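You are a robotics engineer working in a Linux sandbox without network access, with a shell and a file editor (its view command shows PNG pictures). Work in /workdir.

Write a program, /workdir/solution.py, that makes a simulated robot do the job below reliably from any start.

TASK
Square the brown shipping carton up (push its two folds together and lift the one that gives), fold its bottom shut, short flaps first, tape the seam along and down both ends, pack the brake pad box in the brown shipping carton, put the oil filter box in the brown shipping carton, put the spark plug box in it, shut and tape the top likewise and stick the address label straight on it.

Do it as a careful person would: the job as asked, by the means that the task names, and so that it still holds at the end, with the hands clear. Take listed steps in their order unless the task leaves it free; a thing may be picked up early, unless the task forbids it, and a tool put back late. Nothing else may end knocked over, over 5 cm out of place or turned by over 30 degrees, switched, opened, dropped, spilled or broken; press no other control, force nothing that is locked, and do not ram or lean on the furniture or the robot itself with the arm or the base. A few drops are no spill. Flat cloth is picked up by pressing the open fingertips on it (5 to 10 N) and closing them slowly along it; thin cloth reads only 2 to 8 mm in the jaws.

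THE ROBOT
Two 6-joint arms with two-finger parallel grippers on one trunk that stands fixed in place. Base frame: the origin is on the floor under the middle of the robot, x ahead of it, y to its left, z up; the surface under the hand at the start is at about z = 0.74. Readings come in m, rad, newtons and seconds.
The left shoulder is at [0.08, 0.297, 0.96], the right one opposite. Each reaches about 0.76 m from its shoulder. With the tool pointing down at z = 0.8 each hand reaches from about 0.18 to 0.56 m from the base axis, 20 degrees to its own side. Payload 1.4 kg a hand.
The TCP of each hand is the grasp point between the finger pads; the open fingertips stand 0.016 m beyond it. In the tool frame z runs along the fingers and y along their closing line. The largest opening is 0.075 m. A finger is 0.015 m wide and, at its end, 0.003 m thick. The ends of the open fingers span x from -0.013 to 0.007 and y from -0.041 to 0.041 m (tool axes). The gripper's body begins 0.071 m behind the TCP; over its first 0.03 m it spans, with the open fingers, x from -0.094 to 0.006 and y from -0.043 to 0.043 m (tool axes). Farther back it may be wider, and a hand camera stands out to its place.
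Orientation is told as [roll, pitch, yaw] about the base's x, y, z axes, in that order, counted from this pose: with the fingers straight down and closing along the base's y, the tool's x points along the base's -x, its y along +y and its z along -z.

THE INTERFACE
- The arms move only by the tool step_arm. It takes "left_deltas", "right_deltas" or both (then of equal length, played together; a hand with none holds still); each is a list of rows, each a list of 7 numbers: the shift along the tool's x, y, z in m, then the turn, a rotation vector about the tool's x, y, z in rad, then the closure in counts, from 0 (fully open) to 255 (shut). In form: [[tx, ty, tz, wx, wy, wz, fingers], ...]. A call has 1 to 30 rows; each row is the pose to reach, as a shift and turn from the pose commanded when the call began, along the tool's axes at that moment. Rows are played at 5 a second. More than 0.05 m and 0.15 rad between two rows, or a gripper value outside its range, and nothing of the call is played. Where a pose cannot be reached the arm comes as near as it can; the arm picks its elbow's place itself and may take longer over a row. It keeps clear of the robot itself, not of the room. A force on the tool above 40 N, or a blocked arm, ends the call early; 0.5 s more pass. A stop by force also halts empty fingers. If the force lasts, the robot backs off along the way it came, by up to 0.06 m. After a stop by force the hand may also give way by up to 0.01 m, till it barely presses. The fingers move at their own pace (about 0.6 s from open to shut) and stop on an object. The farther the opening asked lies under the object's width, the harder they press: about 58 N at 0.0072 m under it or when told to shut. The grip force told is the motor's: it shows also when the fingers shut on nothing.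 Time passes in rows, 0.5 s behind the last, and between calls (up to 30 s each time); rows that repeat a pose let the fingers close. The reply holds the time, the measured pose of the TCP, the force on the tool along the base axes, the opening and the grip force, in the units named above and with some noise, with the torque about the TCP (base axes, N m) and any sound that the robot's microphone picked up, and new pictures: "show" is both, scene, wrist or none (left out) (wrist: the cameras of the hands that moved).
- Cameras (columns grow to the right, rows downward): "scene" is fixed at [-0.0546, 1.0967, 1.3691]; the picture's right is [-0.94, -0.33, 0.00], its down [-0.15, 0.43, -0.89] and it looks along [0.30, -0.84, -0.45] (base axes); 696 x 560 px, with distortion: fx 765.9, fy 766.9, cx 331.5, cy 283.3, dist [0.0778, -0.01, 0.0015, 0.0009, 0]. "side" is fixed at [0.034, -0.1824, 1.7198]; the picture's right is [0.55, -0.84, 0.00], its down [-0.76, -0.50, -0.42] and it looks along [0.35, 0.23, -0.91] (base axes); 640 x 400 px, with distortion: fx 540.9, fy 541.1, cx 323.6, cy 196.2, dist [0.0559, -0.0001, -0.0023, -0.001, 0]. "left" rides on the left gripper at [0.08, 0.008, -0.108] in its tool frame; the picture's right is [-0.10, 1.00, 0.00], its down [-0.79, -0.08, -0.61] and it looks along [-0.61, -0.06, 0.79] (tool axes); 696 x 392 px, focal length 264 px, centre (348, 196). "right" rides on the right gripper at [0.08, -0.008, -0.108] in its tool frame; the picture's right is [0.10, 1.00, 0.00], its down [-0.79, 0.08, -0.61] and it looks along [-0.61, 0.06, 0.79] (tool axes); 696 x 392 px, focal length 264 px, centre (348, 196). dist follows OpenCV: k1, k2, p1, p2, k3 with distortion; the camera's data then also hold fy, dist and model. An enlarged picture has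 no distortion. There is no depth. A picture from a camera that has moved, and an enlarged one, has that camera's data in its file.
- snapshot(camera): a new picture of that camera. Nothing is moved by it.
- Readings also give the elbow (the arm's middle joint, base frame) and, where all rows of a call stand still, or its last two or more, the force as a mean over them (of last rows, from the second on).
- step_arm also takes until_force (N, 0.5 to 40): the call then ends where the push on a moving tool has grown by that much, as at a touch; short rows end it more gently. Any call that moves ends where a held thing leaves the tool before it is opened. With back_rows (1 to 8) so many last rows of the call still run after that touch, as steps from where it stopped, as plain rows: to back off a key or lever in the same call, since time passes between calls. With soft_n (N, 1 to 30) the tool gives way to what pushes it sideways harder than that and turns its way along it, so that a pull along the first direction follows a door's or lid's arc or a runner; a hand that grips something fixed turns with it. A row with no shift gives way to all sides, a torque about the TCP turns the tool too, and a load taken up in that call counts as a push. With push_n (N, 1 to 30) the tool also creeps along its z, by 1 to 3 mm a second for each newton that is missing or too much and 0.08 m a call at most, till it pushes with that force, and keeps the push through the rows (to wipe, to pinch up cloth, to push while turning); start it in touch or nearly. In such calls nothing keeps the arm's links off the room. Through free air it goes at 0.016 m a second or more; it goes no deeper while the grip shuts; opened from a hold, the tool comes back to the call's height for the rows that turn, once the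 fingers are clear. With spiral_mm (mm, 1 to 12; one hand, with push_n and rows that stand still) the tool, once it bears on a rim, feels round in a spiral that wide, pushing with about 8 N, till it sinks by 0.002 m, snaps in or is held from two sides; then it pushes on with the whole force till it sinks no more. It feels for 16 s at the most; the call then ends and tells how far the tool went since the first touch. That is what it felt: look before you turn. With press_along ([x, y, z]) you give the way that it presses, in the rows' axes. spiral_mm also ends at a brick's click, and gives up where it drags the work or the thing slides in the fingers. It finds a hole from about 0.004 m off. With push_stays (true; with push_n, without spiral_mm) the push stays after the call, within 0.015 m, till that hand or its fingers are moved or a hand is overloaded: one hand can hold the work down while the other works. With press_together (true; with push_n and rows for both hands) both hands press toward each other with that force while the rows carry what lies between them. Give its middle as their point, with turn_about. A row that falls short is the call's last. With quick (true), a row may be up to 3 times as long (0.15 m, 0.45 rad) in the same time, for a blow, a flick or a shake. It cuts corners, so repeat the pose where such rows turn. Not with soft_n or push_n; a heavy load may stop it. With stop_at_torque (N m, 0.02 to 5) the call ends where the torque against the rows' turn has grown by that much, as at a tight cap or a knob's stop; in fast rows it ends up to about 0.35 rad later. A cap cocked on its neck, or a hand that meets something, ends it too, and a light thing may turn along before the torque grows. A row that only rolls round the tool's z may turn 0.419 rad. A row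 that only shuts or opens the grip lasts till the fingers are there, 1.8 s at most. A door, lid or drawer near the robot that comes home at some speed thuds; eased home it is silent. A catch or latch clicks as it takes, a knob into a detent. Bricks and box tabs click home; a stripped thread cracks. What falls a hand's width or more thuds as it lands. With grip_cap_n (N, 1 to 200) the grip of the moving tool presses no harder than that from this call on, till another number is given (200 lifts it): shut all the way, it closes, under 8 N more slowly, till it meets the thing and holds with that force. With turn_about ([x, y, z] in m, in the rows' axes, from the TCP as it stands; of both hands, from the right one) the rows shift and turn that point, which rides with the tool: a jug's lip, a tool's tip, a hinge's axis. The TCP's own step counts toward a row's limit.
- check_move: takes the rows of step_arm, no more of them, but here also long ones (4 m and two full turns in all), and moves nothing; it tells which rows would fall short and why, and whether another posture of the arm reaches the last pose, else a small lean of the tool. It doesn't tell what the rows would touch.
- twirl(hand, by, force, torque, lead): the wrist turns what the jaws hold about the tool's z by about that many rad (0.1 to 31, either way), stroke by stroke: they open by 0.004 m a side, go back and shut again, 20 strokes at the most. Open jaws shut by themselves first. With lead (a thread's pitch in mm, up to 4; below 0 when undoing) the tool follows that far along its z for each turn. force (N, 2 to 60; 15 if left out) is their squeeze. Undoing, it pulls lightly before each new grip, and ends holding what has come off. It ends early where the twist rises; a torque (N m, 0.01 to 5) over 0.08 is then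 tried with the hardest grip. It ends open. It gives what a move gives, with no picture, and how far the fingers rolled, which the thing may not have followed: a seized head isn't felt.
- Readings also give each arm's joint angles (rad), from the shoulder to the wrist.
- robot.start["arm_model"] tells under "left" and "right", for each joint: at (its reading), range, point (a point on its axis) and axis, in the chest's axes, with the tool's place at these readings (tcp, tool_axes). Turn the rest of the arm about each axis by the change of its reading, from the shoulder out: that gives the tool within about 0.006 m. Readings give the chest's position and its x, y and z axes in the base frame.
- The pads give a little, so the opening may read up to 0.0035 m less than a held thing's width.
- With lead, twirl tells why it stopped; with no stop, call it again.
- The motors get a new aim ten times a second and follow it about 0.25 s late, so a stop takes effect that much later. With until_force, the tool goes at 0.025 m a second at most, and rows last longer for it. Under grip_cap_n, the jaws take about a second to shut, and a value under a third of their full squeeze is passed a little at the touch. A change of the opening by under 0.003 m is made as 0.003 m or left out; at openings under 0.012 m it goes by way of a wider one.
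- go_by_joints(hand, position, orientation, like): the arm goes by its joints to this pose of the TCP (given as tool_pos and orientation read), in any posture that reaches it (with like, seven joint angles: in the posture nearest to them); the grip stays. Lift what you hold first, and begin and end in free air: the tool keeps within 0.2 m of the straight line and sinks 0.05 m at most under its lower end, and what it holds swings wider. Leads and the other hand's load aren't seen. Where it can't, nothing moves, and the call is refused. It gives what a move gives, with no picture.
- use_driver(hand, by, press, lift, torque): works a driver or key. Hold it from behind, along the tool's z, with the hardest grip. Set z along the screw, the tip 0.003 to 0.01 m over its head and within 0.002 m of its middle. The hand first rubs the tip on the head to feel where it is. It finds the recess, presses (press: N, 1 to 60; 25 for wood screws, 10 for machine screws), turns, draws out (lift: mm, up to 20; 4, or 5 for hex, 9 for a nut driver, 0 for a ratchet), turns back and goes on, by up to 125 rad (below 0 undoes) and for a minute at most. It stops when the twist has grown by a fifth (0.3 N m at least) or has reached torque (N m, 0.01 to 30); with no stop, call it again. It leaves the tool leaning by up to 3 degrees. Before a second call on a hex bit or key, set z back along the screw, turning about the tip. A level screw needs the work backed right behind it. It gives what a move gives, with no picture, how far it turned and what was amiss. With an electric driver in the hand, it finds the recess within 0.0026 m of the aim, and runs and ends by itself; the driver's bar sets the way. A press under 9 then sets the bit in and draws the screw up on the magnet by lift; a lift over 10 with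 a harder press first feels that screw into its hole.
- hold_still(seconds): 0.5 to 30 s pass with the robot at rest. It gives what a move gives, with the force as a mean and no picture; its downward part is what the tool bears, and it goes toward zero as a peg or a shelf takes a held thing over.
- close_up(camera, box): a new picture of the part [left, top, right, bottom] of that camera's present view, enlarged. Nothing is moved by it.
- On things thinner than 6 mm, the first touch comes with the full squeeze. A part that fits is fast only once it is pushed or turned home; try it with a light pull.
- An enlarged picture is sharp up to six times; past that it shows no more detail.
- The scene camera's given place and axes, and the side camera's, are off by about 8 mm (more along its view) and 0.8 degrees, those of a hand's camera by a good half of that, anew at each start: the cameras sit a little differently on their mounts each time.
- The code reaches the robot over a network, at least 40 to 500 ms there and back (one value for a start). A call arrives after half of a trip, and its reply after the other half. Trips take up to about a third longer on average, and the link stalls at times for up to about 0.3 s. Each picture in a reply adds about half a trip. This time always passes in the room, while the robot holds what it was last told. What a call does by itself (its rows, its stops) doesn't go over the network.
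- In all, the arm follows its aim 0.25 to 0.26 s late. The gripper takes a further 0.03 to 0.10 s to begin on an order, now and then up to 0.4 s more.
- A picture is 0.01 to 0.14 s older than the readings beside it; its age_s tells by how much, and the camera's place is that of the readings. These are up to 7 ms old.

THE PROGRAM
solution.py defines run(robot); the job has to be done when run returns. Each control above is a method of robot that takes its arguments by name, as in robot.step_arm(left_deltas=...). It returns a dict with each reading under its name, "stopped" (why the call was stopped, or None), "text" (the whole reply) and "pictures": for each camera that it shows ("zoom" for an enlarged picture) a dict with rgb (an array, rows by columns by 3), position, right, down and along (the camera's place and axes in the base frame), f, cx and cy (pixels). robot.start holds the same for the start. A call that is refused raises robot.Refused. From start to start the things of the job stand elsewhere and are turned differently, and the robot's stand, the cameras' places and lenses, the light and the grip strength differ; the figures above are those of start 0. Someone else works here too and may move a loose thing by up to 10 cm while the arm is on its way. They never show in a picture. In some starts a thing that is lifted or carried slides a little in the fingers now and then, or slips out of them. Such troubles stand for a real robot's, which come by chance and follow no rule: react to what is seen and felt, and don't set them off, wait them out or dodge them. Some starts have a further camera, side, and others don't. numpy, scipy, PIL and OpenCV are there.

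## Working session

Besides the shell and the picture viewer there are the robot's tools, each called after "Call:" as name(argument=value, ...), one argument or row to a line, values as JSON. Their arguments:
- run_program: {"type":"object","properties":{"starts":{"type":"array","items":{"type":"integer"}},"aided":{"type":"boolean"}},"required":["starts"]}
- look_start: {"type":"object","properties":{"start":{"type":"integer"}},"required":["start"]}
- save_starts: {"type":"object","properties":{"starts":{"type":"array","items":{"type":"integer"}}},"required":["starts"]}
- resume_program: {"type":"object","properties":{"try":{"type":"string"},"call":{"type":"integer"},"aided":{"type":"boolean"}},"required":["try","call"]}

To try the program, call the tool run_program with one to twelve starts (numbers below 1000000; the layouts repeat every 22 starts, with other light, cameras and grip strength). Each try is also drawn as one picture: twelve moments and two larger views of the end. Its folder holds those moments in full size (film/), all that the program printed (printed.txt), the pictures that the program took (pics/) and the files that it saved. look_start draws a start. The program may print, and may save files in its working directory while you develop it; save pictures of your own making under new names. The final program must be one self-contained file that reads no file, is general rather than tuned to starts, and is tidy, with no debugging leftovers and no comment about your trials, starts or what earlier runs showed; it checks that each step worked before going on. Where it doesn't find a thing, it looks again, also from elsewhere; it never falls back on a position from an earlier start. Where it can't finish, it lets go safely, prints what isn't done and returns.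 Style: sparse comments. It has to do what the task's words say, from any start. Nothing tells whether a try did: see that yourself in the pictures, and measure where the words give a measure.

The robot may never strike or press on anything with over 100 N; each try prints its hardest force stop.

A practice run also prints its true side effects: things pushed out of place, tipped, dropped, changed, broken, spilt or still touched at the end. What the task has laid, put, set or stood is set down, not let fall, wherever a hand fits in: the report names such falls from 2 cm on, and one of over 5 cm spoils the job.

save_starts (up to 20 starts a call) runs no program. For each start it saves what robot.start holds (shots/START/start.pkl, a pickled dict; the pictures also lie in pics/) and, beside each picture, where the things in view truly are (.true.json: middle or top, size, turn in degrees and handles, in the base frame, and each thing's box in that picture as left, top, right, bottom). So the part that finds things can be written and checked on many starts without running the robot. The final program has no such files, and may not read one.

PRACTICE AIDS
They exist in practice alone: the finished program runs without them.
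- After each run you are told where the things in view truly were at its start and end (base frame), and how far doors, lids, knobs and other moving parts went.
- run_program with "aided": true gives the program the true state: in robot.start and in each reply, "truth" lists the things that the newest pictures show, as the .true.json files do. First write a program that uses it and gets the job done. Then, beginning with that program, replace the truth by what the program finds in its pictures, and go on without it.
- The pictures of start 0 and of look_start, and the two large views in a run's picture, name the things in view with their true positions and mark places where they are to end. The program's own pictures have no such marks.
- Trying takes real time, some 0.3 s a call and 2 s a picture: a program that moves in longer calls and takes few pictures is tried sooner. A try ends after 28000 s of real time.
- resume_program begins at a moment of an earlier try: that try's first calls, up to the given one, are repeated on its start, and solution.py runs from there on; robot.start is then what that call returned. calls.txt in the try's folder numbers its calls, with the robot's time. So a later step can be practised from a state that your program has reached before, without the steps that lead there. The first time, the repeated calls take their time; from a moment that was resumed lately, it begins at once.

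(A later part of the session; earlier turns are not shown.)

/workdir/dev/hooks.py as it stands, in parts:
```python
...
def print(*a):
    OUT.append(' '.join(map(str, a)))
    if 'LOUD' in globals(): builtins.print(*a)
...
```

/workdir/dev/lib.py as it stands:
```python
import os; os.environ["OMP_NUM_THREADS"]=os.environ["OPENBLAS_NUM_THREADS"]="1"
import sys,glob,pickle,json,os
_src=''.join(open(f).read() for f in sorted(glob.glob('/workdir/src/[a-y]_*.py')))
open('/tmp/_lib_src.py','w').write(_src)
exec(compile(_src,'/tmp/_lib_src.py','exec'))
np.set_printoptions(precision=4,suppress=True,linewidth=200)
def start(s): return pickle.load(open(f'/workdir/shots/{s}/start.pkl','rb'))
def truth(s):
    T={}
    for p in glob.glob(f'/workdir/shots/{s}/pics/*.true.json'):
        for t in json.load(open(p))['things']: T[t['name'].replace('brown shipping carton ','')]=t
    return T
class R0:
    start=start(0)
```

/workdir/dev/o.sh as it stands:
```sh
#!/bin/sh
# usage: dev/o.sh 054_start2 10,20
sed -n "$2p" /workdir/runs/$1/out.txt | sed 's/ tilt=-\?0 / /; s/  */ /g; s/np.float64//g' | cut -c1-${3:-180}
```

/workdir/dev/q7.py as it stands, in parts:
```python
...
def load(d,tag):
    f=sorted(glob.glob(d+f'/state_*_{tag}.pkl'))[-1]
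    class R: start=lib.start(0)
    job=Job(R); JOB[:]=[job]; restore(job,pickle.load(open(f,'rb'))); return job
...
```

View /workdir/runs/061_start4/film.png

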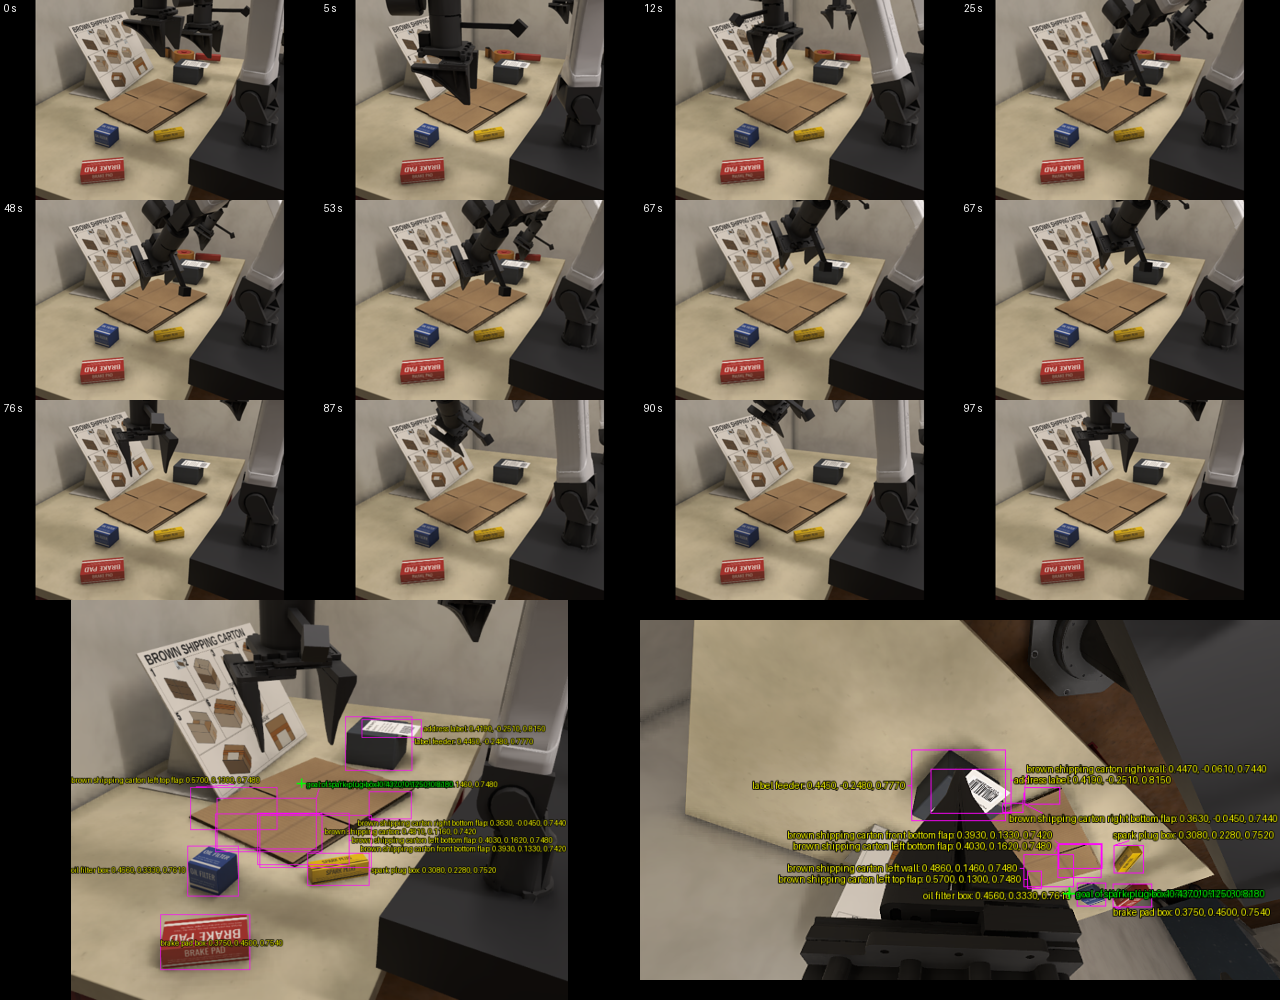

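```bash
cd /workdir && cat dev/hooks.py | head -120; cat dev/lg.py; cat dev/y1.py
```

```text
import base64, pickle, re, time, builtins, traceback
OUT = []
def print(*a):
    OUT.append(' '.join(map(str, a)))
    if 'LOUD' in globals(): builtins.print(*a)
np.set_printoptions(precision=4, suppress=True, linewidth=200)
LOG = []
TRUTH = {}
SEEN = {}
COUNT = [0]
_call = Body.call
def note_truth(r):
    if r.get('truth') is not None:
        SEEN.clear(); SEEN.update({t['name'].replace('brown shipping carton ', ''): t for t in r['truth']}); TRUTH.update(SEEN)
def call(self, name, **kw):
    t = time.time()
    r = _call(self, name, **kw)
    COUNT[0] += 1; note_truth(r)
    LOG.append(dict(n=COUNT[0], name=name, kw=kw, r={k: v for k, v in r.items() if k != 'pictures'}, real=time.time() - t,
                    pics={k: {a: b for a, b in p.items() if a != 'rgb'} for k, p in (r.get('pictures') or {}).items()}, aim={s: a.aim.copy() for s, a in self.arm.items()}, pose={s: a.pose for s, a in self.arm.items()}, push={s: a.push for s, a in self.arm.items()}))
    if r.get('stopped') and 'as much as was asked' not in r['stopped']: print('  STOP', COUNT[0], r['stopped'][:90])
    for x in r['text'].split('\n'):
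        if not re.match(r'(clock|taken|hardest|stops so|left_|right_|chest|stopped|\w+ joints allow|[\d.]+ times|$)', x): print('  msg', COUNT[0], x[:170])
    return r
Body.call = call
JOB = []
def mark(_, tag):
    job = JOB[0]
    tag = f"{len(MARKS):02d}_{tag.split()[0]}"
    MARKS.append((tag, COUNT[0]))
    keep = lambda o, drop: {k: plain(v) for k, v in vars(o).items() if k not in drop}
    state = dict(n=COUNT[0], truth=TRUTH, marks=MARKS, arms={s: keep(a, ()) for s, a in job.body.arm.items()}, body=keep(job.body, ('robot', 'arm', 'left', 'right')),
                 eyes=job.eyes.state(), job=keep(job, ('body', 'eyes', *WORKERS)), **{w: keep(getattr(job, w), ('body', 'eyes')) for w in WORKERS})
    pickle.dump(state, open(f'state_{tag}.pkl', 'wb'))
    print('MARK', tag, COUNT[0], 't', next((l['r']['clock'] for l in LOG[::-1] if 'clock' in l['r']), 0))
MARKS = []
WORKERS = ('mover', 'folder', 'taper', 'packer', 'labeller')
def plain(o):
    if type(o).__module__ == Body.__module__ and not isinstance(o, type): return {'@': type(o).__name__, 'v': {k: plain(v) for k, v in vars(o).items()}}
    if isinstance(o, dict): return {k: plain(v) for k, v in o.items()}
    if isinstance(o, list): return [plain(v) for v in o]
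    return o
def unplain(d):
    if isinstance(d, dict) and '@' in d:
        o = object.__new__(globals()[d['@']]); vars(o).update({k: unplain(v) for k, v in d['v'].items()}); return o
    if isinstance(d, dict): return {k: unplain(v) for k, v in d.items()}
    if isinstance(d, list): return [unplain(v) for v in d]
    return d
def restore(job, d):
    COUNT[0] = d['n']; TRUTH.update(d['truth']); MARKS[:] = d['marks']
    for s in SIDES: vars(job.body.arm[s]).update(unplain(d['arms'][s]))
    vars(job.body).update(unplain(d['body'])); vars(job).update(unplain(d['job'])); job.eyes.restore(d['eyes'])
    for w in WORKERS: vars(getattr(job, w)).update(unplain(d[w]))
def begin(robot):
    if 'left_tool_pos' not in robot.start: robot.start.update(robot.hold_still(seconds=0.5)); robot.start.setdefault('pictures', {})
    job = Job(robot); JOB[:] = [job]
    if 'STATE' in globals():
        import zlib
        restore(job, pickle.loads(zlib.decompress(base64.b64decode(STATE))))
    note_truth(robot.start)
    return job
def true_carton(T=None, guess=None):
    T = SEEN if T is None else T
    angle = next((rad(T[k]['now']) if k != 'back wall' else math.pi - rad(T[k]['now']) for k in ('left wall', 'right wall', 'back wall') if k in T), guess.angle if guess else rad(2))
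    c = Carton(np.eye(4), angle, guess.flaps if guess else None)
    for w, e in c.flaps:
        if f'{w} {e} flap' in T: c.flaps[w, e] = rad(T[f'{w} {e} flap']['now'])
    A, B = [], []
    for k, (P, _) in c.panels().items():
        n = 'brown shipping carton' if k == 'front' else k + (' flap' if ' ' in k else ' wall')
        if n in T and (k != 'front' or T[n]['size'][2] < 0.01): A.append(P[:3, 3]); B.append(T[n]['centre'])
    if len(A) < 3: return guess
    A, B = np.array(A), np.array(B)
    R = Rotation.align_vectors(B - B.mean(0), A - A.mean(0))[0].as_matrix()
    c.T = pose(B.mean(0) - R @ A.mean(0), R); c.res = np.abs(apply(c.T, A) - B).max()
    return c
def brief(job, tag=''):
    job = JOB[0]; c = true_carton(guess=job.eyes.carton); b = job.body
    fl = ' '.join(f'{w[0]}{e[0]}={deg(a):.0f}' for (w, e), a in c.flaps.items() if abs(a) > 0.04 and (e == c.upper_end() or abs(deg(a) - 90) > 2.5))
    print(f"#{COUNT[0]} {tag}: th={deg(c.angle):.0f} {fl} c={(1000*c.T[:3,3]).round().astype(int)} yaw={deg(azimuth(c.T[:3,1]))-90:.0f} turn={deg(math.atan2(-c.T[2,0],c.T[2,2])):.0f} tilt={deg(math.asin(c.T[2,1])):.0f} FL={b.left.force.round().astype(int)} FR={b.right.force.round().astype(int)}")
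def err(arm): return f"e={np.round(1000*(arm.pose[:3,3]-arm.aim[:3,3]),1)} dq={np.round(np.degrees(arm.q-arm.aim_q),1)} F={arm.force} w={arm.width}"
def zoom(job, cam, pt, size):
    b = job.body
    p = b.robot.start['pictures'].get(cam) if cam in ('scene', 'side') else None
    if p is None: p = b.call('snapshot', camera=cam)['pictures'][cam]
    d = pt - p['position']; z = d @ p['along']; u = p['cx'] + p['f'] * (d @ p['right']) / z; v = p['cy'] + p['f'] * (d @ p['down']) / z
    w = size * p['f'] / z; h = w * p['rgb'].shape[0] / p['rgb'].shape[1]
    try: b.call('close_up', camera=cam, box=[int(max(0, u - w)), int(max(0, v - h)), int(min(p['rgb'].shape[1], u + w)), int(min(p['rgb'].shape[0], v + h))])
    except b.robot.Refused as e: print(e)
def check(job, tag):
    brief(job, tag + ' ' + ' '.join(f"{s[0]}e={np.round(1000*(a.pose[:3,3]-a.aim[:3,3])).astype(int)}" for s, a in job.body.arm.items()))
Worker.check = Job.check = check
Worker.mark = Job.mark = mark
def unknown_state(u): return {k: v for k, v in vars(u).items() if k in ('value', 'mean', 'trust', 'seen')}
def eyes_state(e):
    return dict(u={g: {n: unknown_state(u) for n, u in getattr(e, g).items() if n != 'held gun'} for g in ('things', 'flaws', 'mounts')},
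                rest=plain(dict(placed=[n for n in e.placed if n != 'held gun'], carton=e.carton, loose=set(e.loose), lens=e.lens, tints=e.tints)))
def eyes_restore(e, d):
    for g, us in d['u'].items():
        for n, u in us.items(): vars(getattr(e, g).setdefault(n, Unknown(np.zeros(6), 0.005))).update(u)
    vars(e).update(unplain(d['rest']))
Eyes.state, Eyes.restore = eyes_state, eyes_restore
_view, _snap, _find, _gun_in_hand, _survey = Eyes.view, Eyes.snap, Eyes.find, Eyes.gun_in_hand, Eyes.survey
SHOTS, SNAPS, TAKEN = [], [], [0]
def view(e, camera, picture=None):
    own = picture is None
    picture = picture or e.body.call('snapshot', camera=camera)['pictures'][camera]
    SHOTS.append(dict(n=COUNT[0], cam=camera, index=TAKEN[0] if own else None, pic={k: v for k, v in picture.items() if k != 'rgb' or not own}, truth=dict(TRUTH), seen=list(SEEN),
                      arms={s: dict(pose=a.told, q=a.joints, width=a.width, strain=a.strain) for s, a in e.body.arm.items()}))
    TAKEN[0] += own
    return _view(e, camera, picture)
def snap(e):
    k = len(SHOTS); _snap(e)
    SEEN.update({n: TRUTH[n] for s in SHOTS[k:] for n in s['seen']})
    SNAPS.append(dict(n=COUNT[0], shots=range(k, len(SHOTS)), eyes=e.state(), seen=dict(SEEN), finds=[], H=JOB[0].taper.H if e.body.right.load == 'gun' else None))
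def true_numbers(name, T):
    if name in GOODS and name in T: return vec(*T[name]['centre'][:2], rad(T[name]['yaw']))
    if name == 'feeder' and 'label feeder' in T: return vec(*T['label feeder']['centre'][:2], rad(T['label feeder']['yaw'] + 90))
import sys
from lib import *
L=pickle.load(open(sys.argv[1]+'/log.pkl','rb')); a,b=int(sys.argv[2]),int(sys.argv[3]); what=sys.argv[4:] or ['left','right']
ST=pickle.load(open(sorted(glob.glob(sys.argv[1]+'/state*'))[0],'rb')) if 'pose' not in L[0] else None
for l in L:
    if a<=l['n']<=b:
        r=l['r']; o=f"{l['n']} {l['name'][:4]} t={r.get('clock')} n={max(len(l['kw'].get(s+'_deltas',[])) for s in SIDES)}"
        for s in SIDES:
            if s in what and s+'_tool_pos' in r:
                R=Rotation.from_euler("xyz", r[s+"_orientation"]).as_matrix()@DOWN_POSE; T=l['pose'][s] if 'pose' in l else true_tool(s,np.delete(r[s+'_joint angles'],2),ST['arms'][s]['flaws'])
                o+=f" | {s[0]} tip={apply(T,TIP).round(3)} e={np.round(1000*(T[:3,3]-l['aim'][s][:3,3])).astype(int)} F={np.round(r[s+'_wrist_force']).astype(int)} w={r[s+'_grip_width']} g={r[s+'_gripper_force']}"
        for t in r.get('truth') or []:
            if any(w in t['name'] for w in what if w not in SIDES) and 'flap' not in t['name'] and 'wall' not in t['name'] and 'inside' not in t['name']: o+=f" | {t['name'][:9]} {t['centre']} y{t['yaw']} t{t.get('tilt')} {t.get('handles','')}"
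        print(o, (r.get('stopped') or '')[:60])
def run(robot):
    job = begin(robot)
    try: job.run()
    except Exception: print(traceback.format_exc())
    finally: save()
```

```bash
cd /workdir/dev && cat lib.py | head -30; cat > /tmp/a.py <<'E'
import sys; sys.path.insert(0,'/workdir/dev')
from lib import *
L=pickle.load(open('/workdir/runs/061_start4/log.pkl','rb'))
for l in L:
    if l['n'] in (36,37):
        print(l['n'], l['r']['text'][-400:])
        print(np.round(l['kw']['right_deltas'],3))
        print(l['aim']['right'].round(3))
        print([ (t['name'],t['centre']) for t in l['r'].get('truth') or [] if 'gun' in t['name']])
E
python3 /tmp/a.py; sed -n '/^def free_path/,$p' ../src/b_arm.py
```

```text
import os; os.environ["OMP_NUM_THREADS"]=os.environ["OPENBLAS_NUM_THREADS"]="1"
import sys,glob,pickle,json,os
_src=''.join(open(f).read() for f in sorted(glob.glob('/workdir/src/[a-y]_*.py')))
open('/tmp/_lib_src.py','w').write(_src)
exec(compile(_src,'/tmp/_lib_src.py','exec'))
np.set_printoptions(precision=4,suppress=True,linewidth=200)
def start(s): return pickle.load(open(f'/workdir/shots/{s}/start.pkl','rb'))
def truth(s):
    T={}
    for p in glob.glob(f'/workdir/shots/{s}/pics/*.true.json'):
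        for t in json.load(open(p))['things']: T[t['name'].replace('brown shipping carton ','')]=t
    return T
class R0:
    start=start(0)
36  [0.1, 0.7, -8.1]
right_wrist_torque: [-0.17, 0.24, -0.03]
right_grip_width: 0.0219
right_gripper_force: 52.0
right_joint angles: [-0.553, 0.714, 0.0, 1.639, 0.363, 1.216, -0.764]
right_elbow: [0.224, -0.4009, 1.1601]
right joints allow a turn about the tool's z of: [2.967, -1.222]
chest position: [-0.0, -0.0001, 0.9599]
chest axes: [[1.0, 0.0, -0.0001], [0.0, 1.0, 0.0001], [0.0001, -0.0001, 1.0]]
[[ -0.026  -0.011  -0.018   0.028  -0.059  -0.022 255.   ]
 [ -0.051  -0.022  -0.035   0.057  -0.118  -0.045 255.   ]
 [ -0.058  -0.023  -0.045   0.06   -0.122  -0.047 255.   ]
 [ -0.063  -0.023  -0.054   0.06   -0.122  -0.047 255.   ]
 [ -0.063  -0.023  -0.054   0.06   -0.122  -0.047 255.   ]]
[[-0.839 -0.249  0.484  0.484]
 [-0.216  0.969  0.124 -0.519]
 [-0.5    0.    -0.866  0.794]
 [ 0.     0.     0.     1.   ]]
[('red tape gun', [0.54, -0.488, 0.794])]
37 4
right_joint angles: [-0.552, 0.775, 0.0, 1.134, 0.911, 1.091, -1.093]
right_elbow: [0.2342, -0.407, 1.1491]
right joints allow a turn about the tool's z of: [3.316, -0.873]
chest position: [-0.0001, -0.0, 0.9599]
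chest axes: [[1.0, 0.0, 0.0], [0.0, 1.0, 0.0], [0.0, 0.0, 1.0]]
heard: thud, thud
stopped in row 8 (right hand): the held thing left the tool; the commanded pose is now the measured one
[[ -0.012  -0.004  -0.013   0.     -0.     -0.    255.   ]
 [ -0.032  -0.009  -0.036   0.001  -0.001  -0.001 255.   ]
 [ -0.057  -0.013  -0.072   0.001  -0.002  -0.001 255.   ]
 [ -0.079  -0.013  -0.109   0.001  -0.002  -0.001 255.   ]
 [ -0.077  -0.008  -0.103  -0.068   0.021  -0.033 255.   ]
 [ -0.064  -0.01   -0.071  -0.14    0.029  -0.137 255.   ]
 [ -0.049  -0.009  -0.039  -0.213   0.027  -0.24  255.   ]
 [ -0.033  -0.005  -0.006  -0.286   0.015  -0.34  255.   ]
 [ -0.02   -0.001   0.019  -0.342  -0.001  -0.414 255.   ]
 [ -0.02   -0.001   0.019  -0.342  -0.001  -0.414 255.   ]]
[[-0.612 -0.707  0.354  0.522]
 [-0.612  0.707  0.354 -0.527]
 [-0.5    0.    -0.866  0.814]
 [ 0.     0.     0.     1.   ]]
[]
def free_path(side, q0, q1, room):
    """Joint waypoints round the obstacles; room gives the distance to each of them for rows of joint angles."""
    ends = room(np.array([q0, q1]))
    if ends[1].min() < -0.004:
        return None
    rng = np.random.default_rng(0)

    def clearance(a, b):
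        Q = between(a, b)
        distances = room(Q)
        excused = np.minimum(*(end - 0.004 + 0.025 * np.abs(Q - q).sum(1)[:, None] ** 2 for end, q in zip(ends, (q0, q1))))
        return np.where(distances > excused, 1, distances).min()

    def roomy(poses, margin):
        Q = np.array([q for q, slack in (solve(side, T) for T in poses) if slack > 0.06]).reshape(-1, 6)
        return list(Q[room(Q).min(1) > margin]) if len(Q) else []

    ways = [unit(way) for way in itertools.product((0, -1, 1), (0, -1, 1), (1, 0)) if any(way)]
    for margin in (0.035, 0.027, 0.018, 0.01):
        if clearance(q0, q1) > margin:
            return [q0, q1]
        nodes, edges = [q0, q1, *roomy([REST[side]], margin)], {(0, 1): False}
        for k, T in enumerate((tool(side, q0), tool(side, q1))):
            near = roomy([*links(side, nodes[k] + rng.normal(0, 0.2, (40, 6)))[-1],
                          *(shifted(T, reach * way) for reach in (0.05, 0.1, 0.16) for way in (*ways, -T[:3, 2]))], margin + 0.005)
            for q in itertools.islice((q for q in near[::-1] if clearance(nodes[k], q) > margin), 8):
                edges[k, len(nodes)] = True
                nodes.append(q)
        for _ in range(3):
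            cost = np.linalg.norm((np.array(nodes)[:, None] - nodes) * SLOWNESS, axis=2) + 0.3
            for k in np.flatnonzero(ends.min(1) < margin):
                cost[k] = cost[:, k] = [cost[k, j] * edges.get((k, j), False) for j in range(len(nodes))]
            for edge, free in edges.items():
                cost[edge] = cost[edge[::-1]] = cost[edge] * free
            for _ in range(70):
                before = dijkstra(cost, indices=1, return_predecessors=True)[1]
                if before[0] < 0:
                    break
                path = [0]
                while path[-1] != 1:
                    path.append(before[path[-1]])
                for edge in map(tuple, map(sorted, itertools.pairwise(path))):
                    if edge not in edges:
                        edges[edge] = clearance(nodes[edge[0]], nodes[edge[1]]) > margin
                    if not edges[edge]:
                        cost[edge] = cost[edge[::-1]] = 0
                        break
                else:
                    return [nodes[i] for i in path]
            middles = links(side, q0 + rng.uniform(0, 1, (50, 1)) * (q1 - q0))[-1]
            nodes += roomy([pose(T[:3, 3] + rng.normal((0, 0.04 * SIGN[side], 0.1), 0.07), rot(rng.normal(0, 0.15, 3)) @ T[:3, :3])
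                            for T in middles], margin + 0.02)[:10]
    return None
```

```bash
cd /workdir && grep -l "left the tool" runs/05*/out.txt runs/06*/out.txt | while read f; do echo $f; grep -B1 -A1 "trying.*left the tool" $f | cut -c1-120; done 2>/dev/null | grep -v "^--" | head -70
```

```text
runs/052_start13/out.txt
runs/052_start5/out.txt
runs/052_start9/out.txt
  STOP 470 stopped in row 1 (left hand): the held thing left the tool; the commanded pose is now the 
trying to pack the brake pad box: stopped in row 1 (left hand): the held thing left the tool; the commanded pose is now 
see 42 #478 carton 0.81 -1 0 0 0 0 0 0 0 0 0 0 0 0 1s
runs/055_start5/out.txt
  STOP 506 stopped in row 1 (left hand): the held thing left the tool; the commanded pose is now the 
trying to pack the oil filter box: stopped in row 1 (left hand): the held thing left the tool; the commanded pose is now
see 47 #514 carton 0.87 0 -1 0 -1 0 0 0 -1 1 0 0 0 0 2s
runs/056_start0/out.txt
  STOP 65 stopped in row 7 (left hand): the held thing left the tool; the commanded pose is now the 
trying to bring the goods to hand: stopped in row 7 (left hand): the held thing left the tool; the commanded pose is now
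see 5 #73 carton 0.91 -1 0 0 -1 0 0 0 0 0 0 0 0 0 2s
runs/056_start11/out.txt
  STOP 62 stopped in row 12 (left hand): the held thing left the tool; the commanded pose is now the
trying to bring the goods to hand: stopped in row 12 (left hand): the held thing left the tool; the commanded pose is no
see 5 #70 carton 0.91 1 -1 0 -1 0 0 0 0 0 0 0 0 0 2s
  STOP 104 stopped in row 11 (left hand): the held thing left the tool; the commanded pose is now the
trying to bring the goods to hand: stopped in row 11 (left hand): the held thing left the tool; the commanded pose is no
see 10 #112 carton 0.93 1 -1 0 -1 0 0 0 0 0 0 0 0 0 3s
runs/056_start6/out.txt
  STOP 66 stopped in row 3 (left hand): the held thing left the tool; the commanded pose is now the 
trying to bring the goods to hand: stopped in row 3 (left hand): the held thing left the tool; the commanded pose is now
see 5 #74 carton 0.87 0 -1 0 0 0 0 0 0 0 0 0 0 0 2s
runs/059_start1/out.txt
  STOP 197 stopped in row 2 (left hand): the held thing left the tool; the commanded pose is now the 
trying to bring the goods to hand: stopped in row 2 (left hand): the held thing left the tool; the commanded pose is now
see 3 #205 carton 0.83 2 0 0 0 0 0 0 0 0 0 0 0 0 2s
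  STOP 379 stopped in row 3 (left hand): the held thing left the tool; the commanded pose is now the 
trying to bring the goods to hand: stopped in row 3 (left hand): the held thing left the tool; the commanded pose is now
see 23 #387 carton 0.78 2 0 0 0 0 0 0 0 0 0 0 0 0 2s
runs/061_start15/out.txt
  STOP 446 stopped in row 1 (left hand): the held thing left the tool; the commanded pose is now the 
trying to pack the brake pad box: stopped in row 1 (left hand): the held thing left the tool; the commanded pose is now 
see 41 #454 carton 0.87 -1 1 0 0 0 -1 0 0 0 0 0 0 0 2s
  STOP 503 stopped in row 2 (left hand): the held thing left the tool; the commanded pose is now the 
trying to pack the oil filter box: stopped in row 2 (left hand): the held thing left the tool; the commanded pose is now
see 47 #511 carton 0.86 -1 1 0 0 0 1 0 0 0 0 0 0 0 2s
runs/061_start17/out.txt
  STOP 1971 stopped in row 2 (right hand): the held thing left the tool; the commanded pose is now the
trying to bring the goods to hand: stopped in row 2 (right hand): the held thing left the tool; the commanded pose is no
see 126 #1979 carton 0.82 1 0 0 -1 0 0 0 0 0 0 0 0 0 2s
  STOP 2066 stopped in row 2 (right hand): the held thing left the tool; the commanded pose is now the
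trying to bring the goods to hand: stopped in row 2 (right hand): the held thing left the tool; the commanded pose is no
see 133 #2074 carton 0.82 0 0 0 -1 0 0 0 0 0 0 0 0 0 2s
runs/061_start4/out.txt
  msg 37 heard: thud, thud
trying to move the tape gun: stopped in row 8 (right hand): the held thing left the tool; the commanded pose is now the 
see 1 #45 carton 0.94 0 0 0 0 0 0 0 0 0 0 0 0 0 2s
```

```bash
cd /workdir && grep -n "MARK" runs/061_start18/out.txt | tail -5; sh dev/o.sh 061_start18 '1,14' 120; tail -22 runs/061_start18/out.txt | cut -c1-170
```

```text
20:MARK 00_move 55 t 64.3
33:MARK 01_bring 103 t 133.6
36:MARK 02_slide 123 t 165.2
51:MARK 03_square 157 t 215.1
119:MARK 04_move 256 t 340.2
survey table 0.96 [ 0.29 -0.083 0.069] 
survey carton 0.89 [ 0.482 -0.093 0.669] 
survey gun 0.79 [ 0.438 -0.545 0.261] [0 1 0]
survey feeder 0.84 [ 0.637 -0.299 0.225] [ 1 -1 0]
survey leaflet 0.72 [ 0.721 -0.053 0.047] 
survey brake pad box 0.86 [0.409 0.231 0.737] [1 1 0]
survey oil filter box 0.77 [0.553 0.243 0.515] [1 0 0]
survey spark plug box 0.93 [ 0.404 0.378 -1.325] [ 1 1 -1]
flaws left [ -4 7 -1 -4 -12 -21 0 0 1 4 -13 17 19]
flaws right [ -6 5 6 23 -18 29 -1 0 -1 3 -11 17 18]
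spot turn [0.39 0.02] 0 [1. 1. 1. 0.7 0.8]
spot squa [0.4 0. ] 0 [1. 0.8 1. 1. 1. 1. ]
spot tapi [ 0.44 -0.06] 50 [1. 1. 1. 1. 1. 1. 1. 1. 1. 1. 1. 0.9]
spot stat [ 0.46 -0.61] 35 [1. 1. 0.7]
  no path left 0.1s start left base 0.152 goal brake pad box -0.005 slack 0.26
  no path right 0.1s start right base 0.166 goal table 0.022 slack 0.16
trying to turn the carton: no free path for the arms
see 18 #207 carton 0.90 0 0 0 0 0 0 0 0 0 0 0 0 0 3s
turn by 85.41633763895341 0.3703781435332876
{'left': ((34, 68), np.float64(0.3703781435332876)), 'right': ((34, 62), np.float64(0.515082572122039))} 0.105
  no path left 0.2s start left base 0.162 goal brake pad box -0.004 slack 0.26
  no path right 0.2s start right base 0.166 goal carton right 0.023 slack 0.16
  no path left 0.2s start left base 0.152 goal brake pad box -0.004 slack 0.26
  no path right 0.2s start right base 0.166 goal carton right 0.023 slack 0.16
  no path left 0.1s start left base 0.152 goal brake pad box -0.004 slack 0.26
  no path right 0.1s start right base 0.166 goal carton right 0.023 slack 0.16
trying to turn the carton: no free path for the arms
see 19 #217 carton 0.90 0 0 0 0 0 0 0 0 0 0 0 0 0 5s
Stopped: could not turn the carton. Not done: turn its bottom up, fold the bottom shut, tape the bottom, turn the carton over, pack the goods, fold the top shut, tape the
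see 20 #225 carton 0.89 0 0 0 0 0 0 0 0 0 0 0 0 0 2s
shift gun 1.0
see 21 #231 gun 0.62 0 1 0 1s
gun in hand 22 0.72 [ 0.    -0.001 -0.001 -0.001  0.008  0.006] roller err [-1.  2. -1.]
see 23 #252 gun 0.69 0 1 0 1s
see 24 #256 carton 0.89 0 0 0 0 0 0 0 0 0 0 0 0 0 2s
MARK 04_move 256 t 340.2
```

```bash
cd /workdir && cat src/h_move.py src/k_pack.py
```

```text
# ---------------------------------------------------------------- moving the carton

STILL = np.zeros(3)
SLACK = dict.fromkeys(SIDES, STILL)
FISTS = dict.fromkeys(SIDES, SHUT)


def leaning(R, toward, angle):
    """The orientation with the hand leant over toward a level direction."""
    return rot(angle * np.cross(UP, toward)) @ R


class Worker:
    def __init__(self, body, eyes):
        self.body, self.eyes = body, eyes

    @property
    def carton(self):
        return self.eyes.carton

    def approach(self, name, left=None, right=None, grip=None):
        """Takes the hands to where their work on a thing begins, and makes sure that it is still there."""
        body, before = self.body, self.eyes.pose(name)
        body.go(left, right, grip)
        aims = [arm.aim for arm in body.arm.values()]
        self.eyes.look(name)
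        if not near(before, self.eyes.pose(name), 0.008, 0.1):
            raise Moved(f"the {name} has moved")
        if any(aim is not arm.aim for aim, arm in zip(aims, body.arm.values())):
            body.go(left, right)

    def straddle(self, side, name, T):
        """Lowers the open fingers round a thing."""
        body, arm = self.body, self.body.arm[side]
        body.move(**{side: shifted(T, 0.03 * UP)}, speed=0.07, hold=1)
        body.settle(side, tolerance=0.002, along=T[:3, 1])
        body.move(**{side: T}, speed=0.04, hold=1)
        if arm.pose[2, 3] > T[2, 3] + 0.011:
            body.move(**{side: shifted(T, 0.06 * UP)})
            raise Moved(f"the {name} is not between the fingers")
        body.settle(side)


class Mover(Worker):
    PINCHES = [(lean, pitch) for lean in (34, 40) for pitch in (45, 55, 35, 62, 25, 68, 15)]

    @staticmethod
    def pinching(side, lean, pitch, half):
        R = ry(-rad(pitch)) @ rx(-SIGN[side] * rad(lean)) @ DOWN_POSE
        return tip_at(vec(0, SIGN[side] * (half + BOARD + 0.003), 0), R)

    def best_pinch(self, side, frames, ignore=(), half=LENGTH / 2):
        return self.body.best(side, self.PINCHES, lambda o: [F @ self.pinching(side, *o, half + 0.01) for F in frames],
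                              ignore=("carton", *ignore), width=0)

    def carry(self, L, legs, half=LENGTH / 2, force=6.5):
        """Pinches the carton between both hands along the y of a frame and leads that along the legs; tells whether it held."""
        body = self.body
        chosen = {side: self.best_pinch(side, [L, *itertools.chain(*legs)], half=half) for side in SIDES}
        print(chosen, half)  # dev
        if min(merit for _, merit in chosen.values()) < 0:
            raise Failed("the hands cannot reach the carton's sides")
        extra = 0.0

        def hands(frames, off=0.0):
            return {side: [F @ self.pinching(side, *chosen[side][0], half + off + extra) for F in frames] for side in SIDES}

        def squeeze(F):
            return {side: -SIGN[side] * force * F[:3, 1] for side in SIDES}

        def give(F):
            return sum(SIGN[side] * (arm.tip - apply(arm.aim, TIP)) @ F[:3, 1] for side, arm in body.arm.items()) / 2
        self.approach("carton", **{side: T[0] for side, T in hands([L], 0.025).items()}, grip=FISTS)
        body.move(**hands([L], -0.002), speed=0.04)
        body.move(**hands([L]), push=squeeze(L), rows=3, hold=1)
        self.check('pinched')
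        extra, F = give(L), L
        body.move(**hands([L]))
        for leg in legs:
            if give(F) < -0.011:
                break
            F = leg[-1]
            body.move(**hands(leg), push=squeeze(F), speed=0.05 if leg is legs[-1] else 0.08, spin=0.5, hold=1)
            self.check(f'carried {give(F):.3f}')
        held = give(F) > -0.011
        body.move(**hands([F], 0.002), push=SLACK, rows=3)
        body.move(**hands([F], 0.03), speed=0.08)
        self.check('released')
        return held

    def turn(self, spot):
        """Turns the carton's near side up; what the wrists cannot turn of that is done by tipping it on its far edge."""
        L = self.carton.level()
        depth, height = L[2, 3] - TABLE, HEIGHTS[(self.carton.turns() + 1) % 4] + 0.001
        goal = spot @ pose(height * UP, ry(math.pi / 2))
        pinch = pose(self.carton.balance() - (0.015, 0, 0))

        def legs(most):
            def frame(angle, lift):
                edge = blend(L @ pose((height, 0, -depth)), spot @ pose((-depth, 0, 0)), min(1.0, angle / most))
                return edge @ pose(ry(angle) @ vec(-height, 0, depth) + lift * UP, ry(min(angle, most))) @ pose(ry(max(0, angle - most)) @ pinch[:3, 3])
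            air = [frame(a, 0.014) for a in np.linspace(0, most, 9)]
            return [air[:3], air[3:6], air[6:], [frame(a, -0.002) for a in np.linspace(most, math.pi / 2, 4)]]

        def merit(most):
            return min(self.best_pinch(side, [L @ pinch, *itertools.chain(*legs(most))])[1] for side in SIDES)
        least = math.atan2(height, depth) + rad(12)
        most = max(np.arange(math.pi / 2, least, -0.08), key=lambda most: min(0.4, merit(most)) + 0.5 * most)
        print('turn by', deg(most), merit(most))  # dev
        if self.carry(L @ pinch, legs(most)):
            self.carton.T = goal @ inv(L) @ self.carton.T
            self.eyes.note()

    def place(self, spot):
        """Carries the carton by its ends or its sides to the spot, or as far toward it as the hands reach."""
        L = self.carton.level()

        def way(goal, turn, lift):
            pinch = pose(self.carton.balance() + 0.012 * UP, rz(turn))
            air = [shifted(blend(L, goal, t) @ pinch, lift * UP) for t in np.linspace(0, 1, 5)]
            return {"frames": [L @ pinch, *air, shifted(goal @ pinch, -0.002 * UP)], "half": WIDTH / 2 if turn else LENGTH / 2}
        goals = [blend(L, pose((*spot[:2, 3], L[2, 3]), spot[:3, :3]), share) for share in (1, 0.7, 0.5, 0.3)]
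        option, _ = choose(itertools.product(goals, (0, -math.pi / 2), (0.014, 0.03)),
                           lambda option: (self.best_pinch(side, **way(*option))[1] for side in SIDES), 0.25)
        frames, half = way(*option).values()
        if self.carry(frames[0], [frames[1:4], frames[4:6], frames[6:]], half):
            self.carton.T = option[0] @ inv(L) @ self.carton.T
            self.eyes.note()

    def slide_flat(self, target):
        """Presses the carton flat and drags it under both hands' fingertips until its floor frame is the target."""
        body, B = self.body, self.carton.floor()
        arc = [WIDTH * B[:3, :3] @ vec(0, 1 - math.cos(a), math.sin(a)) for a in np.arange(self.carton.angle, 0.1, -0.15)]
        tips, pulls = {}, {}
        for side, spot in (("left", vec(0, 0.06, 0.011)), ("right", vec(0, -0.17, 0.011))):
            ends = apply(B, spot), apply(target, spot)
            options = [down(yaw, pitch) for pitch in (0.2, 0.5, 0) for yaw in (0, 0.4, -0.4)]
            R, _ = body.best(side, options, lambda R: [tip_at(p + 0.03 * UP, R) for p in ends], ignore=("carton",), width=0)
            tips[side], pulls[side] = tip_at(ends[0], R), ends[1] - ends[0]
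        self.approach("carton", *(shifted(tips[side], sum(arc[:1]) + 0.025 * UP) for side in SIDES), grip=FISTS)
        if arc:
            body.move(*([shifted(tips[side], rise) for rise in arc] for side in SIDES), speed=0.05)
        for side in SIDES[::-1]:
            body.touch(side, -0.04 * UP)
        rest = {side: body.arm[side].aim for side in SIDES}
        body.move(push={side: -3 * UP + 2.5 * unit(pulls[side]) for side in SIDES})
        body.move(*(shifted(rest[side], pulls[side]) for side in SIDES), speed=0.08, hold=1)
        body.settle(*SIDES, tolerance=0.005, along=unit(sum(pulls.values())), tries=2)
        body.move(*(shifted(body.arm[side].aim, 0.05 * UP) for side in SIDES), push=SLACK)
        self.carton.T = target @ inv(B) @ self.carton.T
        self.eyes.note()


# ---------------------------------------------------------------- the goods

class Packer(Worker):
    # Where each box goes: across and along the carton, the hand's pitch in degrees, and the grip's offset from its middle.
    PLACES = {"brake pad box": (-0.034, 0.048, -15, 0.003), "oil filter box": (0.038, -0.012, 0, 0.0),
              "spark plug box": (-0.026, -0.054, 15, -0.015)}

    @staticmethod
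    def grasps(name, pitches, offset=0.0):
        """Tool poses that take a box across its width, in its frame on the table."""
        size = GOODS[name]
        turns = range(4) if size[0] == size[1] else (0, 2)
        return [pose(R=rz(k * math.pi / 2)) @ tip_at(vec(offset, 0, max(0.011, size[2] - 0.02)), down(0, rad(pitch)))
                for pitch in pitches for k in turns]

    def packing_grasps(self, name):
        return self.grasps(name, self.PLACES[name][2:3], self.PLACES[name][3])

    def ease(self, side, name, T):
        return self.body.merit(side, [T, shifted(T, 0.06 * UP)], ("table", name), min(OPEN, GOODS[name][1] + 0.03))

    def handy(self, name, P, spot):
        """How well the left hand could take the box here once the open carton stands on the spot."""
        carton = shifted(spot, 0.15 * UP), vec(0.08, 0.165, 0.02)
        return max(self.body.merit("left", [P @ H, shifted(P @ H, 0.06 * UP)], ("table", "carton", name), OPEN, extra=[carton])
                   for H in self.packing_grasps(name))

    def pick(self, side, name, H, skew=0.0):
        """Takes a box; with a skew, the closing jaws turn it by that much."""
        body, arm, size = self.body, self.body.arm[side], GOODS[name]
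        opening, reach, askew = min(OPEN, size[1] + 0.03), (size[0] - size[1]) / 2, pose(R=rz(skew)) @ H
        self.approach(name, **{side: shifted(self.eyes.pose(name) @ askew, 0.06 * UP)}, grip={side: opening})
        T = self.eyes.pose(name) @ askew
        self.straddle(side, name, shifted(T, 0.002 * UP))
        if np.abs(body.grip(side, SHUT, 12) - size[1:]).min() > 0.008:
            body.grip(side, opening)
            raise Failed(f"the jaws missed the {name}")
        self.eyes.take(name)
        self.H, arm.load = H, name
        arm.carried = np.array([(*apply(inv(H), (x, 0, size[2] / 2)), size[1] * 0.6) for x in (-reach, 0, reach)])
        body.move(**{side: shifted(T, 0.05 * UP)})

    def set_down(self, side, name, T):
        """Lowers the box until it stands, lets go and draws the fingers out."""
        body = self.body
        body.move(**{side: shifted(T, 0.012 * UP)}, speed=0.06)
        body.touch(side, -0.025 * UP)
        print('set down', body.arm[side].pose[:3, 3] - T[:3, 3])  # dev
        body.arm[side].let_go()
        body.grip(side, GOODS[name][1] + 0.01)
        body.move(**{side: eased(side, shifted(body.arm[side].aim, 0.055 * UP))}, speed=0.08)

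    def plan_shift(self, name, goals):
        """The hand, grasp, skew and the earliest of the goals with which a box is moved best, and their merit."""
        T, plans = self.eyes.pose(name), []
        for skew, lean, side in itertools.product((0, 0.2, -0.2, 0.38, -0.38), (0, 0.15, -0.15), SIDES):
            for H in pose(0.013 * UP, rx(lean)) @ pose(-0.012 * UP) @ self.grasps(name, (0, 15, -15, 30, 45, 58)):
                plans.append((min(self.ease(side, name, T @ pose(R=rz(skew)) @ H), 0.6 - abs(skew) / 2 - abs(lean)), side, H, skew))
        best = None, 0.0
        for merit, side, H, skew in sorted(plans, key=lambda plan: -plan[0])[:12]:
            if merit > best[1] + 0.05:
                P, merit = choose(goals, lambda P: [self.ease(side, name, P @ H)], merit)
                best = max(best, ((side, H, skew, P), merit), key=lambda plan: plan[1])
        return best

    def shift_box(self, name, side, H, skew, P):
        print('shift', name, side, skew, P[:3, 3])  # dev
        self.pick(side, name, H, skew)
        self.put_on_table(side, name, P)

    def put_on_table(self, side, name, P):
        self.body.go(**{side: shifted(P @ self.H, 0.05 * UP)})
        self.set_down(side, name, P @ self.H)
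        self.eyes.put(name, P)
        self.eyes.look(name)

    def inside(self, name):
        """Whether the box has left the table and the hand, and the last pictures show its colour in the carton."""
        floor = np.mgrid[-0.07:0.071:0.005, -0.1:0.101:0.005, 0:1].reshape(3, -1).T + (GOODS[name][2] - HINGE["left"]) * UP
        shown = self.eyes.showing(apply(self.carton.level(), floor), COLOURS[self.eyes.things[name].prisms[0].colour])
        share = (shown.filled(0) > 0.6).sum() * 0.005 ** 2 / GOODS[name][:2].prod()
        print('inside', name, share, shown.mask.mean())  # dev
        return name not in (*self.eyes.placed, self.body.left.load) and share > 0.15

    def lowered(self, L, name, share, height):
        """The left hand with a box at this height over the carton's floor, and by this share of the way out to its side."""
        across, along, _, _ = self.PLACES[name]
        R = leaning(rz(rad(-90)), vec(-1, 0, 0), share * across * 5)
        return eased("left", L @ pose((share * across, along, height - HINGE["left"]), R) @ self.packing_grasps(name)[0])

    def pack(self, name):
        body = self.body
        if body.left.load != name:
            self.pick("left", name, max(self.packing_grasps(name), key=lambda H: self.ease("left", name, self.eyes.pose(name) @ H)))
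        self.approach("carton", left=self.lowered(self.carton.level(), name, 0.2, 0.2))
        at = functools.partial(self.lowered, self.carton.level(), name)
        body.move(left=[at(0.2, 0.14), at(0.2, 0.085)], speed=0.08)
        body.move(left=at(1, 0.055), speed=0.05, hold=1)
        body.settle("left")
        self.check('inside')
        self.set_down("left", name, at(1, 0))
        body.move(left=[at(0.2, height) for height in (0.085, 0.14, 0.2)], speed=0.1)
        self.check('packed')
```

```bash
cd /workdir && sh dev/o.sh 061_start18 '21,36' 120; sh dev/o.sh 061_start18 '48,60' 150; echo; echo == 19; grep -n "park\|shift\|trying\|moved\|spot\|survey.*box\|BAD" runs/061_start19/out.txt | cut -c1-110 | head -70
```

```text
park brake pad box False 52 0.6
shift brake pad box left 0 [0.32 0.31 0.74]
see 4 #60 brake pad box 0.90 1 1 0 1s
set down [-0.0062 -0.0002 -0.0013]
see 5 #75 brake pad box 0.86 1 1 0 1s
see 6 #79 carton 0.88 0 0 0 0 0 0 0 0 0 0 0 0 0 2s
park oil filter box False 190 0.6
shift oil filter box left 0 [0.32 0.46 0.74]
see 7 #85 oil filter box 0.85 0 0 0 1s
set down [-0.0002 -0.0012 0.001 ]
see 8 #99 oil filter box 0.70 2 0 0 1s
see 9 #103 carton 0.87 0 0 0 0 0 0 0 0 0 0 0 0 0 3s
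MARK 01_bring 103 t 133.6
see 10 #112 carton 0.89 0 0 0 0 0 0 0 0 0 0 0 0 0 3s
see 11 #123 carton 0.74 -1 0 0 0 0 0 0 0 0 0 0 0 0 4s
MARK 02_slide 123 t 165.2
#151 bent le=[ 0 -2 0] re=[-12 -26 -17]: th=135 c=[420 57 796] yaw=-8 turn=0 FL=[ 1 0 -3] FR=[-5 -6 7]
#153 free le=[-1 -2 0] re=[8 3 2]: th=84 c=[415 9 819] yaw=-8 turn=-0 FL=[ 0 0 -2] FR=[-1 1 -2]
see 13 #157 carton 0.83 0 0 0 0 0 0 0 0 0 0 0 0 0 3s
MARK 03_square 157 t 215.1
turn by 90.0 0.3286491192313793
{'left': ((34, 68), (0.35210684322606767)), 'right': ((40, 62), (0.3286491192313793))} 0.105
 no path left 0.1s start spark plug box 0.146 goal brake pad box -0.005 slack 0.26
 no path right 0.1s start carton back 0.045 goal table 0.022 slack 0.16
 no path left 0.1s start left base 0.152 goal brake pad box -0.005 slack 0.26
 no path right 0.1s start carton back 0.045 goal table 0.022 slack 0.16
 no path left 0.1s start left base 0.152 goal brake pad box -0.005 slack 0.26
 no path right 0.1s start right base 0.166 goal table 0.022 slack 0.16
trying to turn the carton: no free path for the arms

== 19
6:survey brake pad box 0.81 [ 0.478  0.066 -0.107] [-2  1 -1]
7:survey oil filter box 0.81 [0.693 0.12  0.985] [-1  1  0]
8:survey spark plug box 0.81 [ 0.53   0.154 -1.644] [-2  0  0]
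11:spot turn [0.43 0.02] 0 [1.  1.  1.  0.9 1. ]
12:spot squa [ 0.44 -0.02] 0 [1. 1. 1. 1. 1. 1.]
13:spot tapi [ 0.44 -0.06] 55 [1.  1.  1.  1.  1.  1.  0.9 1.  1.  1.  1.  0.9]
14:spot stat [ 0.4  -0.68] 25 [1.  1.  0.7]
15:shift gun 1.0
21:park brake pad box False 88 0.6
22:shift brake pad box left 0 [0.41 0.34 0.74]
27:park oil filter box False 44 0.5
28:shift oil filter box left -0.2 [0.53 0.34 0.74]
29:BAD 7 #88 oil filter box 0.52 -4 8 -1 1s
31:BAD 8 #103 oil filter box 0.47 -2 6 -5 2s
33:park spark plug box False 0 0.0
34:park spark plug box True 542 0.6
35:trying to bring the goods to hand: a box is out of the hands' reach
37:park spark plug box False 0 0.0
38:park spark plug box True 546 0.6
39:trying to bring the goods to hand: a box is out of the hands' reach
41:park spark plug box False 0 0.0
42:park spark plug box True 546 0.6
43:trying to bring the goods to hand: a box is out of the hands' reach
45:park spark plug box False 0 0.0
46:park spark plug box True 544 0.6
47:trying to bring the goods to hand: a box is out of the hands' reach
49:park spark plug box False 0 0.0
50:park spark plug box True 542 0.6
51:trying to bring the goods to hand: a box is out of the hands' reach
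53:park spark plug box False 0 0.0
54:park spark plug box True 542 0.6
55:trying to bring the goods to hand: a box is out of the hands' reach
57:park spark plug box False 0 0.0
58:park spark plug box True 544 0.6
59:trying to bring the goods to hand: a box is out of the hands' reach
61:trying to square the carton: could not bring the goods to hand
63:park spark plug box False 0 0.0
64:park spark plug box True 542 0.6
65:trying to bring the goods to hand: a box is out of the hands' reach
67:park spark plug box False 0 0.0
68:park spark plug box True 544 0.6
69:trying to bring the goods to hand: a box is out of the hands' reach
71:park spark plug box False 0 0.0
72:park spark plug box True 544 0.6
73:trying to bring the goods to hand: a box is out of the hands' reach
75:park spark plug box False 0 0.0
76:park spark plug box True 546 0.6
77:trying to bring the goods to hand: a box is out of the hands' reach
79:park spark plug box False 0 0.0
80:park spark plug box True 546 0.6
81:trying to bring the goods to hand: a box is out of the hands' reach
83:park spark plug box False 0 0.0
84:park spark plug box True 546 0.6
85:trying to bring the goods to hand: a box is out of the hands' reach
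87:park spark plug box False 0 0.0
88:park spark plug box True 546 0.6
89:trying to bring the goods to hand: a box is out of the hands' reach
91:park spark plug box False 0 0.0
92:park spark plug box True 546 0.6
93:trying to bring the goods to hand: a box is out of the hands' reach
95:park spark plug box False 0 0.0
96:park spark plug box True 546 0.6
97:trying to bring the goods to hand: a box is out of the hands' reach
99:trying to square the carton: could not bring the goods to hand
101:park spark plug box False 0 0.0
102:park spark plug box True 546 0.6
103:trying to bring the goods to hand: a box is out of the hands' reach
105:park spark plug box False 0 0.0
106:park spark plug box True 546 0.6
107:trying to bring the goods to hand: a box is out of the hands' reach
```

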